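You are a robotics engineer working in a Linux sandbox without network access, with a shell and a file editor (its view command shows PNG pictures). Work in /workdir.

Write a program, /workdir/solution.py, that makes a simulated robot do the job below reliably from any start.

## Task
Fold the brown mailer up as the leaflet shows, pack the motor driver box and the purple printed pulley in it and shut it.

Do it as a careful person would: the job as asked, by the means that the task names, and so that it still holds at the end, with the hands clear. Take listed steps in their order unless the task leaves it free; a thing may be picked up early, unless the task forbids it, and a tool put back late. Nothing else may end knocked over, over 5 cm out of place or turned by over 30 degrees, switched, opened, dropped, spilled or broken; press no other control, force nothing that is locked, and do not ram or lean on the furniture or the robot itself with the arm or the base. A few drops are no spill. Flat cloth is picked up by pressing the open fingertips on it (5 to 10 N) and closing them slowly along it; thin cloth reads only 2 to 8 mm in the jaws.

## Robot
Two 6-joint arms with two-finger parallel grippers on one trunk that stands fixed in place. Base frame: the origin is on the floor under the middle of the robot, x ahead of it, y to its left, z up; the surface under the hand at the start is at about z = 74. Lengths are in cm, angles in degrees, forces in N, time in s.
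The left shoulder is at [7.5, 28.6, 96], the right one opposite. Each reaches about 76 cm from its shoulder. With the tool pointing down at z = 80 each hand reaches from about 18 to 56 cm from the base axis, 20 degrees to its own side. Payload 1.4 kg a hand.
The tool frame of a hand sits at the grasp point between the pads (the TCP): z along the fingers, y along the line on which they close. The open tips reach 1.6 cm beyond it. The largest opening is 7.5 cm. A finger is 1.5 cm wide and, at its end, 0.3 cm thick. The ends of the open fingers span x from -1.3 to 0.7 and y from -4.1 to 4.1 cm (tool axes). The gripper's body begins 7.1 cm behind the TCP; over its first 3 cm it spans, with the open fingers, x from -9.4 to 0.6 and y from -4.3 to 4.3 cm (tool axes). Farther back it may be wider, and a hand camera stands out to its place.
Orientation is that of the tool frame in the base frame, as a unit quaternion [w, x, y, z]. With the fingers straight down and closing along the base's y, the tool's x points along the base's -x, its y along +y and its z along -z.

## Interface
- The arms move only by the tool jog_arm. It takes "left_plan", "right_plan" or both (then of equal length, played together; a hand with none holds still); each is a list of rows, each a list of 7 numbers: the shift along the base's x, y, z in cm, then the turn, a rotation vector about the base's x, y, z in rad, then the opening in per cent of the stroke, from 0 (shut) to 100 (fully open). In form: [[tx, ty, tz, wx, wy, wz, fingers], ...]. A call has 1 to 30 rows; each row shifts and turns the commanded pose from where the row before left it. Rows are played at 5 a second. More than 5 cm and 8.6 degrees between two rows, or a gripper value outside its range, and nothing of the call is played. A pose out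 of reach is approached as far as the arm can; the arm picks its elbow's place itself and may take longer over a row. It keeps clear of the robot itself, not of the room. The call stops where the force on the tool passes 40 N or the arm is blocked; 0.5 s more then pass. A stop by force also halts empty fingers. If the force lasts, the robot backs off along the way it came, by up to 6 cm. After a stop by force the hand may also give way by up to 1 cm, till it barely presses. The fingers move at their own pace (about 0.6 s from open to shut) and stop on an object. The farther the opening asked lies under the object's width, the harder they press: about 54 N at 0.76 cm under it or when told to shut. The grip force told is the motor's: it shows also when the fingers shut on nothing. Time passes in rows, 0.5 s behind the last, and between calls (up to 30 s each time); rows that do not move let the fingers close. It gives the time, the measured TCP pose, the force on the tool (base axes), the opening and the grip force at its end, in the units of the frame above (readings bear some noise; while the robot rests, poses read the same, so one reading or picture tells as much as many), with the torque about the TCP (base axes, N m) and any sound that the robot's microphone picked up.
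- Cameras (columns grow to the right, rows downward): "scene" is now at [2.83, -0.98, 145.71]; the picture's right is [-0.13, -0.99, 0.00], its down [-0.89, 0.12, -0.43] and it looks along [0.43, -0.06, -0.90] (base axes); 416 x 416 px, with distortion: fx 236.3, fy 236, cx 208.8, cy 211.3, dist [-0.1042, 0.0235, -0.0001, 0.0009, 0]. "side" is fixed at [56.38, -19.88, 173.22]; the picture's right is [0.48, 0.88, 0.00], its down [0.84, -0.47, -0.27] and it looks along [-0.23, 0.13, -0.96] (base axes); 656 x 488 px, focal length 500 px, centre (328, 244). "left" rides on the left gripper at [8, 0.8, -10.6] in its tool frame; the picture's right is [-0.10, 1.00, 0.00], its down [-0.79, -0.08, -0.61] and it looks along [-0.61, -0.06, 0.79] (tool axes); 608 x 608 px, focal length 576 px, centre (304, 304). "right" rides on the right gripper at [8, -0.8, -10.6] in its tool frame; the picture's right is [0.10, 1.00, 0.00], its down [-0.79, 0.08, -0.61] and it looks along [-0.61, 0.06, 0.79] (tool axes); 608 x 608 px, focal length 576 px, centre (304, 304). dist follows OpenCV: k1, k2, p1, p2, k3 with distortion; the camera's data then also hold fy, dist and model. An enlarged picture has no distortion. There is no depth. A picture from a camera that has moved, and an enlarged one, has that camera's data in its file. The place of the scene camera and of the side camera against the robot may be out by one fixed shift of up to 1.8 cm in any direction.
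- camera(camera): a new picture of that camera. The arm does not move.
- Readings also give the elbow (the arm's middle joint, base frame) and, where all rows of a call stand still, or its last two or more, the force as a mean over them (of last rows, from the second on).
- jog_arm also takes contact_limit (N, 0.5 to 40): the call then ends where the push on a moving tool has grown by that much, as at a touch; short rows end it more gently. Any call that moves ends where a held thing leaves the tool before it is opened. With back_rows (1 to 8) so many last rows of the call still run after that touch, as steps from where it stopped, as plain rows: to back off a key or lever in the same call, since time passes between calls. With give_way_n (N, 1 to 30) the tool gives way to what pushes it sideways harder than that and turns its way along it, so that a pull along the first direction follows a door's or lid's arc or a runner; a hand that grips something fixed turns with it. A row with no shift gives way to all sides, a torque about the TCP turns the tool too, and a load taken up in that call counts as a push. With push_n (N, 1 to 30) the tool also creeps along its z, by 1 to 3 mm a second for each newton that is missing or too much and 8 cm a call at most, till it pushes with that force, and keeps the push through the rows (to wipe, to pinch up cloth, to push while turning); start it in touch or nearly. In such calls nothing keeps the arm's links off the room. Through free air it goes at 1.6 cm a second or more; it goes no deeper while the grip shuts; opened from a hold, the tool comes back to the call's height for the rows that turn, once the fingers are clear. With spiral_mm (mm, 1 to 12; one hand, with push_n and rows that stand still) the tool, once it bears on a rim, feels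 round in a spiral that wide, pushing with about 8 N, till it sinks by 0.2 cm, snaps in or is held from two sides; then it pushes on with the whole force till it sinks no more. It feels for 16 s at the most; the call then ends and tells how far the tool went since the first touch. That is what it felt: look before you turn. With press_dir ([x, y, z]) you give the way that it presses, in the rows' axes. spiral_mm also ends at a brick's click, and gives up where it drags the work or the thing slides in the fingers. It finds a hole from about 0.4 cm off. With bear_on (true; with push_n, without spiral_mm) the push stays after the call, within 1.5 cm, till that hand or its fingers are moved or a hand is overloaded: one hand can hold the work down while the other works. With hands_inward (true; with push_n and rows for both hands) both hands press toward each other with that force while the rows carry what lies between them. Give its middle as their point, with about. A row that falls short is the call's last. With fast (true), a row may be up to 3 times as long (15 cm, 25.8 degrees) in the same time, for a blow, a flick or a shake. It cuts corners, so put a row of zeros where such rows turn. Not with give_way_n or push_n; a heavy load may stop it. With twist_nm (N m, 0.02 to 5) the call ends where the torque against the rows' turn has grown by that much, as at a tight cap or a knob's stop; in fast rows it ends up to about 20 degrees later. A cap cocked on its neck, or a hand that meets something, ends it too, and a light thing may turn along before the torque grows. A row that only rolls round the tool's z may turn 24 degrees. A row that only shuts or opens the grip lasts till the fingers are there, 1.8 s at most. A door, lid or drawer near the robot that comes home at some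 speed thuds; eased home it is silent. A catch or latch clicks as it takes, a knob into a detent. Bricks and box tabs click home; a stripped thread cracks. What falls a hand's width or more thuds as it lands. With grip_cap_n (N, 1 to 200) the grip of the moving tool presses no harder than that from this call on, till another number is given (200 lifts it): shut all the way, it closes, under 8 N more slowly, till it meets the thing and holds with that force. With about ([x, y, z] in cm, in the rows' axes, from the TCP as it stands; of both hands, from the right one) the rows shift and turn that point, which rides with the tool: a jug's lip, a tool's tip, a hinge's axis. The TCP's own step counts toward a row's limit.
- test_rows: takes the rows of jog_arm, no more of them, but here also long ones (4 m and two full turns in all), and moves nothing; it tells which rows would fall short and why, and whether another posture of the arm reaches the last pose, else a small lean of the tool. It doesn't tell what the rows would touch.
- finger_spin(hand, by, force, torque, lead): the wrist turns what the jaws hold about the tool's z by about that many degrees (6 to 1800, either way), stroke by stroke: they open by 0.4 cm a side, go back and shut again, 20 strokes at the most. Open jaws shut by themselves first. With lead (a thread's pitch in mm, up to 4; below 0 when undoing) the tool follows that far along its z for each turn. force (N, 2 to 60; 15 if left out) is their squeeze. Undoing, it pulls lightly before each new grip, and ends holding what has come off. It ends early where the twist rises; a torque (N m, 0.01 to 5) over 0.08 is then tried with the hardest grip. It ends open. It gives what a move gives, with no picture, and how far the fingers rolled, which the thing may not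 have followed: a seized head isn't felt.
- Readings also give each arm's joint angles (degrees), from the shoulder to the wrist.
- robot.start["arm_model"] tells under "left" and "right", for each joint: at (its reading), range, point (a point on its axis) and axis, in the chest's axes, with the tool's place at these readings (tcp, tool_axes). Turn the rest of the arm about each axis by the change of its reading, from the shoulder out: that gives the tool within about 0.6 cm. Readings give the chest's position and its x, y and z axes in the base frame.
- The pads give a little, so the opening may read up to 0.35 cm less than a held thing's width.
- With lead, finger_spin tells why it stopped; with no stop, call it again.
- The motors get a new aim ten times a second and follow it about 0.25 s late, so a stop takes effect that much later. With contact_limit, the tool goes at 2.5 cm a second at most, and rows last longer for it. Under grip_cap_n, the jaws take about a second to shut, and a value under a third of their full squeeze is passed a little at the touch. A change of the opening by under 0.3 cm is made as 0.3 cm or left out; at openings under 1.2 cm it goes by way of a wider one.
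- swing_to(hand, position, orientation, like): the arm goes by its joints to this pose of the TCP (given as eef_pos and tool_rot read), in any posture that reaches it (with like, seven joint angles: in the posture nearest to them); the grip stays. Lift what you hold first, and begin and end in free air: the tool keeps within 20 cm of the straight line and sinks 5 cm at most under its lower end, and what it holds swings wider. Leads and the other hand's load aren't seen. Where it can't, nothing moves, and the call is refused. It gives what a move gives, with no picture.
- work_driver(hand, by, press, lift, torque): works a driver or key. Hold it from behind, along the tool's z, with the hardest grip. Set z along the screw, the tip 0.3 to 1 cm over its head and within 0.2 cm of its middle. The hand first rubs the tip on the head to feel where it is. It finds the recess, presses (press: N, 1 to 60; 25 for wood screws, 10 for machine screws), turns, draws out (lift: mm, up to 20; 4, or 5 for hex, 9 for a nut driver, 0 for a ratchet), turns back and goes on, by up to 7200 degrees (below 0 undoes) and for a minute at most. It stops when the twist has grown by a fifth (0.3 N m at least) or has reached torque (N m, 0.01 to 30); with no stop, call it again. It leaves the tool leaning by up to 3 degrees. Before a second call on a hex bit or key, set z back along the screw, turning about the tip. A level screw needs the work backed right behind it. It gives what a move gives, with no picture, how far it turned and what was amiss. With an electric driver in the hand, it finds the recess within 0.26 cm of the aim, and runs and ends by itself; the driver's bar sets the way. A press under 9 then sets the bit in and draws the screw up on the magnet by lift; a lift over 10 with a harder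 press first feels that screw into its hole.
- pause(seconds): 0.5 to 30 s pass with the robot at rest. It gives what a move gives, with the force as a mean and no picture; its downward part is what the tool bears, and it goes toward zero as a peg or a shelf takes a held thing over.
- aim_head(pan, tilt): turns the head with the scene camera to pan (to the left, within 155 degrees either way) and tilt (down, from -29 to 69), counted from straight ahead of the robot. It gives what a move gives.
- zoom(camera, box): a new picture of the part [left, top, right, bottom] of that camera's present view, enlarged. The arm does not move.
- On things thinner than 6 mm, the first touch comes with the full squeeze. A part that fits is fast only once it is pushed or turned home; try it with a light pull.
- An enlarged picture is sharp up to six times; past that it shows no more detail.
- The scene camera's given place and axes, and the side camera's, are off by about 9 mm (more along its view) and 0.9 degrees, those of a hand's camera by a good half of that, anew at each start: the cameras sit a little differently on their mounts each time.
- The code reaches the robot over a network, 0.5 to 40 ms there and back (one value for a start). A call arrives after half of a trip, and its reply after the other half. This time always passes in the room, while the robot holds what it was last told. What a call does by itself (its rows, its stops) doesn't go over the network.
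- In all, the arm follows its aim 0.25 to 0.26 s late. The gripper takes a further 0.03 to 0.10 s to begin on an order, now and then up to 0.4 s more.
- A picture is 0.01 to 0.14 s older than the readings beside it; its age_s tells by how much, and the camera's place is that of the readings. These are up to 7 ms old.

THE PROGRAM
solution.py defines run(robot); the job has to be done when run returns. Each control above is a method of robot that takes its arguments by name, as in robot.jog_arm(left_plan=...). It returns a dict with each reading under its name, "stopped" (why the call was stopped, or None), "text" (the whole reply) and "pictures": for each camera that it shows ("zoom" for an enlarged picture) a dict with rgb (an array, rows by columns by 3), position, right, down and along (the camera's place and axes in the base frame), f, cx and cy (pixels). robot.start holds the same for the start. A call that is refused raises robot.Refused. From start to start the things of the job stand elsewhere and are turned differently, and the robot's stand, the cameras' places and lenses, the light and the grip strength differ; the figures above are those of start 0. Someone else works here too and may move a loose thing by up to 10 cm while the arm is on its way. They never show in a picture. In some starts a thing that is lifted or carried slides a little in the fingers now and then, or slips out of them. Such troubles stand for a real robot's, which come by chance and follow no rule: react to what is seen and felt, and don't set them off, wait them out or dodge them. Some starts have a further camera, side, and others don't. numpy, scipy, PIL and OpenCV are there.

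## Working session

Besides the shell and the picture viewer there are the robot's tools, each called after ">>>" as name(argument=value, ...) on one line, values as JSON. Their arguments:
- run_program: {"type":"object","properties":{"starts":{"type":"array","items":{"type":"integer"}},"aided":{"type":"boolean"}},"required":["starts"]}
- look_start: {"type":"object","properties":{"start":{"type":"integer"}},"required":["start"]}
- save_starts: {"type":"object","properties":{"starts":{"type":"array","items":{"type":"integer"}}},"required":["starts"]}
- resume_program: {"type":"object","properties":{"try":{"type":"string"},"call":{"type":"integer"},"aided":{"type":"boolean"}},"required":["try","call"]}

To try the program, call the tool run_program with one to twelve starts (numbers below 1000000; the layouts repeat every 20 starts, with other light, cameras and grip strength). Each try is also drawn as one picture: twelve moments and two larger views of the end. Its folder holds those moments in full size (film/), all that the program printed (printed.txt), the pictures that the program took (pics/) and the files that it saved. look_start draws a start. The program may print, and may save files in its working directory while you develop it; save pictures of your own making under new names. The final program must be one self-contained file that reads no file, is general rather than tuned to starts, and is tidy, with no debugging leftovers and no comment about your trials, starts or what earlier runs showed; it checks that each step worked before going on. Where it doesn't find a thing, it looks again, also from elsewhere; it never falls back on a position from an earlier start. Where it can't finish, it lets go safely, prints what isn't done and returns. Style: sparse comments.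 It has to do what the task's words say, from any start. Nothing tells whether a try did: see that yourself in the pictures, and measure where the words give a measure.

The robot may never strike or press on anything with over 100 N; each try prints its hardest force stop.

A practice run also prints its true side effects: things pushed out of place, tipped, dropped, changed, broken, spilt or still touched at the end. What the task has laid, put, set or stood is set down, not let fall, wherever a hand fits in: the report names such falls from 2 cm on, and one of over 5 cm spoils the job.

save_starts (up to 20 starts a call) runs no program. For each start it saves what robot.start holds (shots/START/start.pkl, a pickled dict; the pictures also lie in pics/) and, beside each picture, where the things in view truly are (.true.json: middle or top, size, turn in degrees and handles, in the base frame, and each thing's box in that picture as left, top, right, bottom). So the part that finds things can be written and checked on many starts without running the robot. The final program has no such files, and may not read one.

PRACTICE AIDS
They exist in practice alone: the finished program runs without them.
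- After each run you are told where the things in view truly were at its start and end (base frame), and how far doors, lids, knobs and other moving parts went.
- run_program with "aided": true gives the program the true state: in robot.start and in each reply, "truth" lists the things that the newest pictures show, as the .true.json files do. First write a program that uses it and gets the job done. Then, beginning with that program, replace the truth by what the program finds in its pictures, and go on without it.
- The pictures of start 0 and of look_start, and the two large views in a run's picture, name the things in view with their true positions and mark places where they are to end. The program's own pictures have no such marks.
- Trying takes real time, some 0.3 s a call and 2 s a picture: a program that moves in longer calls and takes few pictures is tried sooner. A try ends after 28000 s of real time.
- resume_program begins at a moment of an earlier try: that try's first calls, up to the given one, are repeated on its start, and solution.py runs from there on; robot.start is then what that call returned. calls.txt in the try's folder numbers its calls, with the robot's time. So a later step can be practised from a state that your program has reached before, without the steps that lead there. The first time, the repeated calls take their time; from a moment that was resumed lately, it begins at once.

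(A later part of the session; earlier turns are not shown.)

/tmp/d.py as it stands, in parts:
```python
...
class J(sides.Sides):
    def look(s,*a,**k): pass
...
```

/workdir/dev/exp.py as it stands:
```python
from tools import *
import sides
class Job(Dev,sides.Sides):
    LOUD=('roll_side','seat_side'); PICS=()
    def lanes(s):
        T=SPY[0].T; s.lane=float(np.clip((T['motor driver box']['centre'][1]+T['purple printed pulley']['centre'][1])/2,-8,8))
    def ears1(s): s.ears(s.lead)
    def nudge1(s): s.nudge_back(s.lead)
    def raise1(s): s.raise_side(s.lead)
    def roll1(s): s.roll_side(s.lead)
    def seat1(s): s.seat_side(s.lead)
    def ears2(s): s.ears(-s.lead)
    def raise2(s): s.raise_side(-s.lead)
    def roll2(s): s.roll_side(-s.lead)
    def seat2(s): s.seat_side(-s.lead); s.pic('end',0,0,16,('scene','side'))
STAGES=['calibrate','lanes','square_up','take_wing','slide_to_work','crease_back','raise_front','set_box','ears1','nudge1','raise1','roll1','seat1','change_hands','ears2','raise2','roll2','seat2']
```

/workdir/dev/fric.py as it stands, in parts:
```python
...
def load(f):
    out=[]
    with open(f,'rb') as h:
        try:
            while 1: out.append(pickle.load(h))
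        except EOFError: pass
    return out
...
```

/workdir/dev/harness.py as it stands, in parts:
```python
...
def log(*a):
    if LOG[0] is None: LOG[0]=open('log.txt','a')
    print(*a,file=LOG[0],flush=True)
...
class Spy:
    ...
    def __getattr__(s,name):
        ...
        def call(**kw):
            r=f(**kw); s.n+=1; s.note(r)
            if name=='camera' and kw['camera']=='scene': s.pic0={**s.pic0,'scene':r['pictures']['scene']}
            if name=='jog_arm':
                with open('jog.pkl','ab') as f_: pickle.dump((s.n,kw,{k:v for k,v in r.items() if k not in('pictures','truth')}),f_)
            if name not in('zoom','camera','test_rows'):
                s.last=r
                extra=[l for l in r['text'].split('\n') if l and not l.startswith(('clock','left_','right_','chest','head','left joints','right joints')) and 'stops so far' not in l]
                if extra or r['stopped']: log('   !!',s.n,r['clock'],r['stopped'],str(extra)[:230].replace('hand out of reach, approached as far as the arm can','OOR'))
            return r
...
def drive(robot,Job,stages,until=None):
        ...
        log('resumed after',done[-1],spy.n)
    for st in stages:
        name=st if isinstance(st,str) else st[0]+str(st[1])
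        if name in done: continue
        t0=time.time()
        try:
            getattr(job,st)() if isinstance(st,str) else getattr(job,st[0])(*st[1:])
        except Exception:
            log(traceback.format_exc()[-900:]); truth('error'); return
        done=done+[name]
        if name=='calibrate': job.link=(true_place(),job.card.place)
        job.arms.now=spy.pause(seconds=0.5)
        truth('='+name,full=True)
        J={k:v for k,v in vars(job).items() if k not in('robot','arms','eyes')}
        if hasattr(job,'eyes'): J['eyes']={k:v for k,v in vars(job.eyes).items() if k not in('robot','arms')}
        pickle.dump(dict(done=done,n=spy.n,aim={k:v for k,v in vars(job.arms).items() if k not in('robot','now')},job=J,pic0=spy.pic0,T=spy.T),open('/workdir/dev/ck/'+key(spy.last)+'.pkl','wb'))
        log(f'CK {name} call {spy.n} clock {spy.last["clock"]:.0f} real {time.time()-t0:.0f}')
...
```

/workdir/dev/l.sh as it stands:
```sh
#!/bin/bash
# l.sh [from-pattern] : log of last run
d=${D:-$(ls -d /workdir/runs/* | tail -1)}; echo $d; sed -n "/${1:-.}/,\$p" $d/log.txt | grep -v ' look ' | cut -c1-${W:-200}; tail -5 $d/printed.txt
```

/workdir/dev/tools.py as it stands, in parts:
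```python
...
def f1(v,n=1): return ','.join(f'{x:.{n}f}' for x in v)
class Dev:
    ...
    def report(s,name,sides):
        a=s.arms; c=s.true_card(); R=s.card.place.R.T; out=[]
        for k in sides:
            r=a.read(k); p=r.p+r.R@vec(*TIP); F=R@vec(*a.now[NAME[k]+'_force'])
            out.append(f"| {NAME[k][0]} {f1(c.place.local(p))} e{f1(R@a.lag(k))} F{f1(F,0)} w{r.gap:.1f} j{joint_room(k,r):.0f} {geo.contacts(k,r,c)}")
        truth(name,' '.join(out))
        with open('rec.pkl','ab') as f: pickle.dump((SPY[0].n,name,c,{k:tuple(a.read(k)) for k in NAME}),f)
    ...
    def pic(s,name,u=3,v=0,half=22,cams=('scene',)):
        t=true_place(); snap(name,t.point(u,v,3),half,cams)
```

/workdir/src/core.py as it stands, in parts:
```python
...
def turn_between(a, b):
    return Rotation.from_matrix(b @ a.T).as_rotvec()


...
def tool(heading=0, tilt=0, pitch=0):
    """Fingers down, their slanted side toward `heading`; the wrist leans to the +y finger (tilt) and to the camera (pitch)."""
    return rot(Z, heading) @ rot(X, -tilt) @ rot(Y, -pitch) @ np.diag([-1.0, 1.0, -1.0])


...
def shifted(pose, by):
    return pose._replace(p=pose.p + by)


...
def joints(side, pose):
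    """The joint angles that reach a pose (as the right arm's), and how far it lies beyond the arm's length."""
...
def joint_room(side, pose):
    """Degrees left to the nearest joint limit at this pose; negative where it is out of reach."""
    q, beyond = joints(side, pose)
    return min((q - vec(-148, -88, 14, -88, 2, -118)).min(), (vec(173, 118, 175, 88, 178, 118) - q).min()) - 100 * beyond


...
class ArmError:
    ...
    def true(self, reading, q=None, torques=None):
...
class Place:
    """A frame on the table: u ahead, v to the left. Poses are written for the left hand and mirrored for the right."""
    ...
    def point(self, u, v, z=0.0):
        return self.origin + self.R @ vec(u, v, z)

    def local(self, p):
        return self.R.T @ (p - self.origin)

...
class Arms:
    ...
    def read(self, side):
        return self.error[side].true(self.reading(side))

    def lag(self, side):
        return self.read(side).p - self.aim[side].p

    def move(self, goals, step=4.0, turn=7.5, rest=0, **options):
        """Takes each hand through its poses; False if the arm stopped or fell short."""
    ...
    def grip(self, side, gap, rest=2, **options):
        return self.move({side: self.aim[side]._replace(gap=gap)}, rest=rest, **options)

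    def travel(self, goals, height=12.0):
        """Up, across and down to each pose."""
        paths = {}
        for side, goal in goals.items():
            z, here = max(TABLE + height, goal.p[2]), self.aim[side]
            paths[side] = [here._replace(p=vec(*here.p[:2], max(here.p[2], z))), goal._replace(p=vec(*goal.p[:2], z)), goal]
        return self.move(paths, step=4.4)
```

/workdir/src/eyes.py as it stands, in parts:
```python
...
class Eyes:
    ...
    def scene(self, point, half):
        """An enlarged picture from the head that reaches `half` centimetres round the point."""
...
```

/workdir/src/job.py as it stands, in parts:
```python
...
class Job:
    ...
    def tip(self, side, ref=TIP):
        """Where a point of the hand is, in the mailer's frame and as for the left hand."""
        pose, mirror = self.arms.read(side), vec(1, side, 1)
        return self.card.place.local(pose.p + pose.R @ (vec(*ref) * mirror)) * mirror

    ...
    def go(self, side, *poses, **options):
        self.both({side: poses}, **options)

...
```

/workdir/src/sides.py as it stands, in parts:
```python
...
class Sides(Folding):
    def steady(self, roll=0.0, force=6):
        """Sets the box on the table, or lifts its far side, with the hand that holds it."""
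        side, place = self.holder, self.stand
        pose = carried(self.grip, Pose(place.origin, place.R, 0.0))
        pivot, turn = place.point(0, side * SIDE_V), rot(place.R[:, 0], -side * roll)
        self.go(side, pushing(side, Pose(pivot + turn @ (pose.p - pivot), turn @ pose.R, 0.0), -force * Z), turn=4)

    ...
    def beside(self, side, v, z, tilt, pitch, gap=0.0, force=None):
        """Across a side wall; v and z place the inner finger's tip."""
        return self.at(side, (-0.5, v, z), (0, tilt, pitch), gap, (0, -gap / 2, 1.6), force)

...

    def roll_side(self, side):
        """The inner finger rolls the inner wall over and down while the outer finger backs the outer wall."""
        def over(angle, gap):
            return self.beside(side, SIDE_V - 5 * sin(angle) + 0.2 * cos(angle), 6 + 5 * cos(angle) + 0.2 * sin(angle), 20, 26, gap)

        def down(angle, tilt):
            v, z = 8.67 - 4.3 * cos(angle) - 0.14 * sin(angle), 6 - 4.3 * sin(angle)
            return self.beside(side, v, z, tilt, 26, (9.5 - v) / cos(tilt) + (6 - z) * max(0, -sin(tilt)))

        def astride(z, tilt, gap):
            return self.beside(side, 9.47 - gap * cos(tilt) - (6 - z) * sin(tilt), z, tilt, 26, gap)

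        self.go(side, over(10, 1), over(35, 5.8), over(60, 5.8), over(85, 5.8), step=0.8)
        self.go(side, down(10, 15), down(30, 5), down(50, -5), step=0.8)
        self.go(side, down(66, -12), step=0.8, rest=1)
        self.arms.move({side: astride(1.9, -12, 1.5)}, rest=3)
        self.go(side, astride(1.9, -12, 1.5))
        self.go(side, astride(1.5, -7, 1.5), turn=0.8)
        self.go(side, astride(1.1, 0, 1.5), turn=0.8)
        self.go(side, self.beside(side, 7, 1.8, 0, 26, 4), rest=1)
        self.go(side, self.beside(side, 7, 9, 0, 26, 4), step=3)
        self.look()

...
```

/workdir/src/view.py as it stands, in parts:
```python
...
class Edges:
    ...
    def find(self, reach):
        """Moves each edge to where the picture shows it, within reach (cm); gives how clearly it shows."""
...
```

```bash
cd /workdir && python3 - <<'E'
p='src/sides.py'; s=open(p).read()
a=s.index('        self.go(side, down(66, -12)'); b=s.index('        self.go(side, self.beside(side, 7, 1.8, 0, 26, 4)')
s=s[:a]+'''        self.go(side, shifted(down(62, -12), -0.8 * Z), step=0.8, rest=1)
        z = self.tip(side)[2] - 0.2
        self.go(side, astride(z, -12, 3.0), step=0.8)
        self.knead(side, astride(z + 0.3, -12, 1.25), rest=3)
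        self.knead(side, astride(z - 0.6, -5, 1.25), turn=0.8)
        self.knead(side, astride(z - 1.2, 3, 1.25), turn=0.8)
'''+s[b:]
s=s.replace('''    def roll_side(self''','''    def knead(self, side, pose, turn=6.0, rest=0):
        """A move that goes on when the card snaps out of the grip."""
        goals = {side: pose, -side: self.arms.aim[-side]}
        if not self.arms.move(goals, 1.0, turn, rest):
            self.arms.move(goals, 1.0, turn, rest)
        self.go(side, pose)

    def roll_side(self''')
open(p,'w').write(s)
p='dev/tools.py'; s=open(p).read()
s=s.replace('''e{f1(R@a.lag(k))} F''','''e{f1(R@a.lag(k))} r{f1(R@np.degrees(turn_between(a.aim[k].R,r.R)),0)} F''').replace(" j{joint_room(k,r):.0f}","")
open(p,'w').write(s)
p='dev/harness.py'; s=open(p).read()
s=s.replace("if extra or r['stopped']: log('   !!',s.n,r['clock'],r['stopped'],str(extra)[:230]","if extra or r['stopped']: log('   !!',s.n,str(extra or r['stopped'])[:130]").replace("format_exc()[-900:]","format_exc()[-330:]")
open(p,'w').write(s)
E
sed -i "s/LOUD=('roll_side','seat_side')/LOUD=('roll_side','knead')/" dev/exp.py
```

```text
(no output)
```

>>> resume_program(try="runs/061_start10", call=225, aided=true)

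```text
start 10: the program ran to its end; ended at 345 s after 24 calls; force stops 0; side effects: post box right side is still touched; post box right inner is still touched; picture: runs/062_start10/film.png
truly, at the start (base frame, cm): brown mailer middle [23.6, -8.5, 74.1], turned -93.0 degrees; motor driver box middle [36.0, 23.1, 74.9], turned -75.0 degrees; brown mailer inside top [24.0, -8.5, 74.3], turned -93.0 degrees; purple printed pulley middle [39.0, -37.5, 74.8], turned -175.0 degrees; brown mailer left outer wall middle [24.1, 3.8, 74.1], turned to -0.0 degrees (shut 90.0, open 0.0); brown mailer left wall top middle [24.3, 7.1, 74.1], turned to 0.0 degrees (shut 90.0, open 0.0); brown mailer left back ear middle [32.3, 2.5, 74.1], turned to 0.0 degrees (shut 90.0, open 0.0); brown mailer right back ear middle [31.3, -20.2, 74.1], turned to 0.0 degrees (shut 90.0, open 0.0); brown mailer left inner wall middle [24.4, 10.3, 74.1], turned to 0.0 degrees (shut 90.0, open 0.0); brown mailer right lid wing middle [39.7, -19.6, 74.1], turned to 0.0 degrees (shut 90.0, open 0.0); brown mailer right inner wall middle [22.7, -27.2, 74.1], turned to 0.0 degrees (shut 90.0, open 0.0); brown mailer right wall top middle [22.9, -24.0, 74.1], turned to 0.0 degrees (shut 90.0, open 0.0); brown mailer left front ear middle [15.9, 3.3, 74.1], turned to -0.0 degrees (shut 90.0, open 0.0); brown mailer right outer wall middle [23.0, -20.7, 74.1], turned to -0.0 degrees (shut 90.0, open 0.0); brown mailer left lid wing middle [40.6, 1.1, 74.1], turned to 0.0 degrees (shut 90.0, open 0.0); brown mailer back wall middle [31.9, -8.8, 74.1], turned to -0.0 degrees (shut 90.0, open 0.0)
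truly, at the end (base frame, cm): brown mailer middle [37.0, -6.8, 74.1], turned -91.0 degrees; motor driver box middle [36.0, 23.1, 74.9], turned -75.0 degrees; brown mailer inside top [37.4, -6.8, 74.3], turned -91.0 degrees; purple printed pulley middle [39.0, -37.5, 74.8], turned -175.0 degrees; brown mailer right inner wall middle [36.8, -15.5, 77.3], turned to 99.5 degrees (shut 90.0, open 0.0); brown mailer right outer wall middle [36.8, -16.1, 77.1], turned to 90.1 degrees (shut 90.0, open 0.0); brown mailer right front ear middle [33.8, -15.8, 77.0], turned to 89.6 degrees (shut 90.0, open 0.0); brown mailer right wall top middle [36.8, -15.8, 80.1], turned to 80.9 degrees (shut 90.0, open 0.0); brown mailer right back ear middle [39.9, -15.9, 77.0], turned to 89.6 degrees (shut 90.0, open 0.0); brown mailer left wall top middle [37.2, 2.2, 80.1], turned to 79.9 degrees (shut 90.0, open 0.0); brown mailer left lid wing middle [42.9, 3.4, 85.3], turned to 0.1 degrees (shut 90.0, open 0.0); brown mailer left inner wall middle [37.2, 1.8, 77.3], turned to 99.2 degrees (shut 90.0, open 0.0); brown mailer left outer wall middle [37.2, 2.5, 77.1], turned to 89.6 degrees (shut 90.0, open 0.0); brown mailer left front ear middle [34.2, 2.3, 77.0], turned to 89.5 degrees (shut 90.0, open 0.0); brown mailer left back ear middle [40.3, 2.1, 77.0], turned to 89.5 degrees (shut 90.0, open 0.0); brown mailer front wall middle [31.6, -6.7, 77.1], turned to 89.2 degrees (shut 90.0, open 0.0)
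truly, parts that move: brown mailer left outer wall turns from 90 (shut) to 0 (open) degrees: -0 at the start, -0 to 90.4 on the way, 89.6 at the end; brown mailer left wall top turns from 90 (shut) to 0 (open) degrees: 0 at the start, 0 to 99.5 on the way, 79.9 at the end; brown mailer left back ear turns from 90 (shut) to 0 (open) degrees: 0 at the start, 0 to 90 on the way, 89.5 at the end; brown mailer right back ear turns from 90 (shut) to 0 (open) degrees: 0 at the start, 0 to 90 on the way, 89.6 at the end; brown mailer left inner wall turns from 90 (shut) to 0 (open) degrees: 0 at the start, 0 to 110.5 on the way, 99.2 at the end; brown mailer right lid wing turns from 90 (shut) to 0 (open) degrees: 0 at the start, 0 to 0.4 on the way, 0.4 at the end; brown mailer right inner wall turns from 90 (shut) to 0 (open) degrees: 0 at the start, 0 to 99.5 on the way, 99.5 at the end; brown mailer right wall top turns from 90 (shut) to 0 (open) degrees: 0 at the start, 0 to 81.1 on the way, 80.9 at the end
```

```bash
cd /workdir && W=130 dev/l.sh
```

```text
/workdir/runs/062_start10
nearest checkpoint 0.10000000000000142
resumed after raise2 225
226 roll_s93: M36.9,-6.6,-1 back=88? front=89 Lbe=90 Lfe=90 Linner=12 Louter=90 Ltop=71 Rbe=90 Rfe=90 Rinner=99 Router=90 Rtop=81 
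227 roll_s94: Linner=31 Ltop=100 | l -0.3,7.3,3.6 e0.2,-0.5,0.8 r-2,-1,0 F-1,3,4 w4.0 f+/Lfear0.1@1 f+/Lbear0.3@0 f+/Louter*@1 f+/
228 roll_s95: M36.9,-6.7,-1 Linner=52 | l -0.2,8.0,2.6 e0.3,-0.5,0.8 r-2,-1,-0 F-1,1,2 w3.7 f+/Lfear0.3@3 f+/Louter*@2 f+/Ltop*@3 
229 roll_s97: Linner=61 | l -0.2,8.3,2.8 e0.3,-0.5,0.1 r-2,-1,0 F2,-3,-0 w2.9 f+/Lfear0.2@3 f+/Lbear0.3@1 f+/Louter*@2 f+/Ltop*@3 
   !! 230 ['stopped in row 4 (left hand): the held thing left the tool; the commanded pose is now the measured one']
232 knead79: M37.0,-6.8,-1 Linner=110 Ltop=70 | l -0.2,8.8,3.0 e0.4,-0.9,0.2 r-3,-1,1 F-0,1,-0 w1.2 f+/Lfear*@2 f+/Lbear0.1@1 f+/L
   !! 233 ['heard: click, click']
234 knead79: Linner=101 Ltop=80 | l -0.1,8.9,2.5 e0.5,-0.5,0.7 r-1,-2,0 F-0,-0,2 w1.1 f+/Lfear0.1@3 f+/Lbear0.1@1 f+/Louter*@2 f+/
236 knead79: | l -0.8,8.8,1.0 e-0.2,0.0,-0.1 r1,0,-0 F1,-2,-1 w1.1 f+/Lfear0.2@0 f+/Lbear0.3@2 f+/Louter*@2 f+/Ltop0.2@4 f-/Ltop0.
237 roll_s101: | l -0.9,9.5,1.5 e-0.3,0.2,-0.3 r1,1,-0 F-1,1,-0 w4.0 
238 roll_s102: | l -1.0,9.6,8.7 e-0.4,0.4,-0.3 r1,1,-0 F0,-0,-2 w4.0 
240 =roll2: M37.0,-6.8,-1 back=88? front=89 Lbe=90 Lfe=90 Linner=99 Louter=90 Ltop=80 Rbe=90 Rfe=90 Rinner=100 Router=90 Rtop=81 
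CK roll2 call 240 clock 335 real 40
249 =seat2: M37.0,-6.8,-1 back=88? front=89 Lbe=90 Lfe=90 Linner=99 Louter=90 Ltop=80 Rbe=90 Rfe=90 Rinner=100 Router=90 Rtop=81 
CK seat2 call 249 clock 345 real 19
```

```bash
cd /workdir
cat > src/pack.py <<'E'
from sides import *

Kind = namedtuple("Kind", "name side length width height v")
DRIVER = Kind("motor driver box", LEFT, 8.0, 4.8, 1.8, 3.0)
PULLEY = Kind("purple printed pulley", RIGHT, 4.9, 4.9, 1.7, 4.4)
GRASP_Z = 0.45


class Packing(Sides):
    def let_go_of_box(self):
        side = self.holder
        self.steady(force=0)
        self.arms.grip(side, 3.5, grip_cap_n=200)
        self.go(side, shifted(self.arms.aim[side], 8 * Z), step=3)
        self.go(side, self.at(side, (-3, 24, 12), (-45, 0, 10), OPEN), step=4)

    def grasp_for(self, kind, place):
        """The most upright grasp across the thing that the arm can reach, and its lean."""
        side, options = kind.side, []
        for turn in range(-180, 180, 180 if kind is DRIVER else 15):
            for pitch in (0, 10, -10, 20):
                pose = Place(*place.origin[:2], place.yaw + turn).pose(side, (0, 0, GRASP_Z), tool(-90, 0, pitch), OPEN)
                room = min(joint_room(side, pose), joint_room(side, shifted(pose, 9 * Z)))
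                options.append((min(room, 12) - 0.2 * abs(pitch) - 0.02 * abs(joints(side, pose)[0][5]), pose, pitch))
        return max(options, key=lambda option: option[0])[1:]

    def pick(self, kind):
        side = kind.side
        pose, pitch = self.grasp_for(kind, self.find(kind))
        self.travel(side, shifted(pose, 5 * Z), 9)
        self.go(side, pose, step=2)
        self.arms.grip(side, 0.0, rest=7, grip_cap_n=14)
        self.go(side, shifted(self.arms.aim[side], 2.5 * Z))
        return pitch

    def put(self, kind, pitch):
        side = kind.side

        def pose(u, v, z, gap=0.0):
            return self.at(side, (u, v, GRASP_Z + z), (-90, 0, pitch), gap)

        self.go(side, pose(-1, 19, 2.5), step=3, turn=7.5)
        self.look()
        self.go(side, pose(-1, 17, 7.8), pose(-0.8, kind.v, 7.8), step=2.5)
        self.go(side, pose(-0.2, kind.v, 2), step=2)
        self.go(side, pose(-0.2, kind.v, 0.1), step=0.6, rest=1)
        self.go(side, pose(-0.2, kind.v, 0.1, kind.width + 0.9), rest=2, grip_cap_n=200)
        self.go(side, pose(-0.5, kind.v, 8.5, kind.width + 0.9), pose(-2, 22, 11, kind.width + 0.9), step=3)
        self.look()

    def pack(self, kind):
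        self.put(kind, self.pick(kind))
E
python3 - <<'E'
p='/workdir/dev/exp.py'; s=open(p).read()
s=s.replace("import sides\nclass Job(Dev,sides.Sides):","import pack\nclass Job(Dev,pack.Packing):").replace("LOUD=('roll_side','knead')","LOUD=('pick','put')")
s=s.replace("STAGES=","""    def find(s,kind):
        s.eyes.scene(vec(44,32*kind.side,TABLE),20); t=SPY[0].T[kind.name]; a,b=s.link; o=b.point(*a.local(vec(*t['centre'])))
        return Place(o[0],o[1],t['yaw']+90-a.yaw+b.yaw)
    def pack1(s): s.let_go_of_box(); s.pack(pack.DRIVER)
    def pack2(s): s.pack(pack.PULLEY); s.pic('end',0,0,16,('scene',))
STAGES=""").replace("'seat2']","'seat2','pack1','pack2']")
open(p,'w').write(s)
import glob,json
for f in sorted(glob.glob('/workdir/shots/*/pics/*scene*.true.json'))[:1]:
    for t in json.load(open(f)):
        if 'mailer' not in t['name']: print(t)
E
```

```text
Traceback (most recent call last):
  File "<stdin>", line 13, in <module>
TypeError: string indices must be integers, not 'str'
```

```bash
cd /workdir; wc -l src/*.py dev/*.py; ls runs | tail -5
```

```text
   115 src/card.py
   243 src/core.py
   131 src/eyes.py
   156 src/fold.py
    95 src/job.py
    52 src/pack.py
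   130 src/sides.py
   112 src/view.py
   141 dev/base.py
    22 dev/bench.py
    25 dev/cal1.py
    32 dev/cal2.py
    41 dev/cal3.py
    13 dev/draw.py
    40 dev/dry.py
    21 dev/exp.py
    56 dev/exp_a.py
    46 dev/exp_b.py
   151 dev/exp_c.py
    23 dev/exp_cal.py
    98 dev/exp_old.py
    30 dev/fric.py
    79 dev/geo.py
    18 dev/guard_exp.py
    21 dev/guardfit.py
    29 dev/guardfit2.py
    95 dev/harness.py
    42 dev/ortho.py
    13 dev/sheet.py
    12 dev/show.py
    27 dev/tips.py
    40 dev/tools.py
  2149 total
058_start10
059_start10
060_start10
061_start10
062_start10
```

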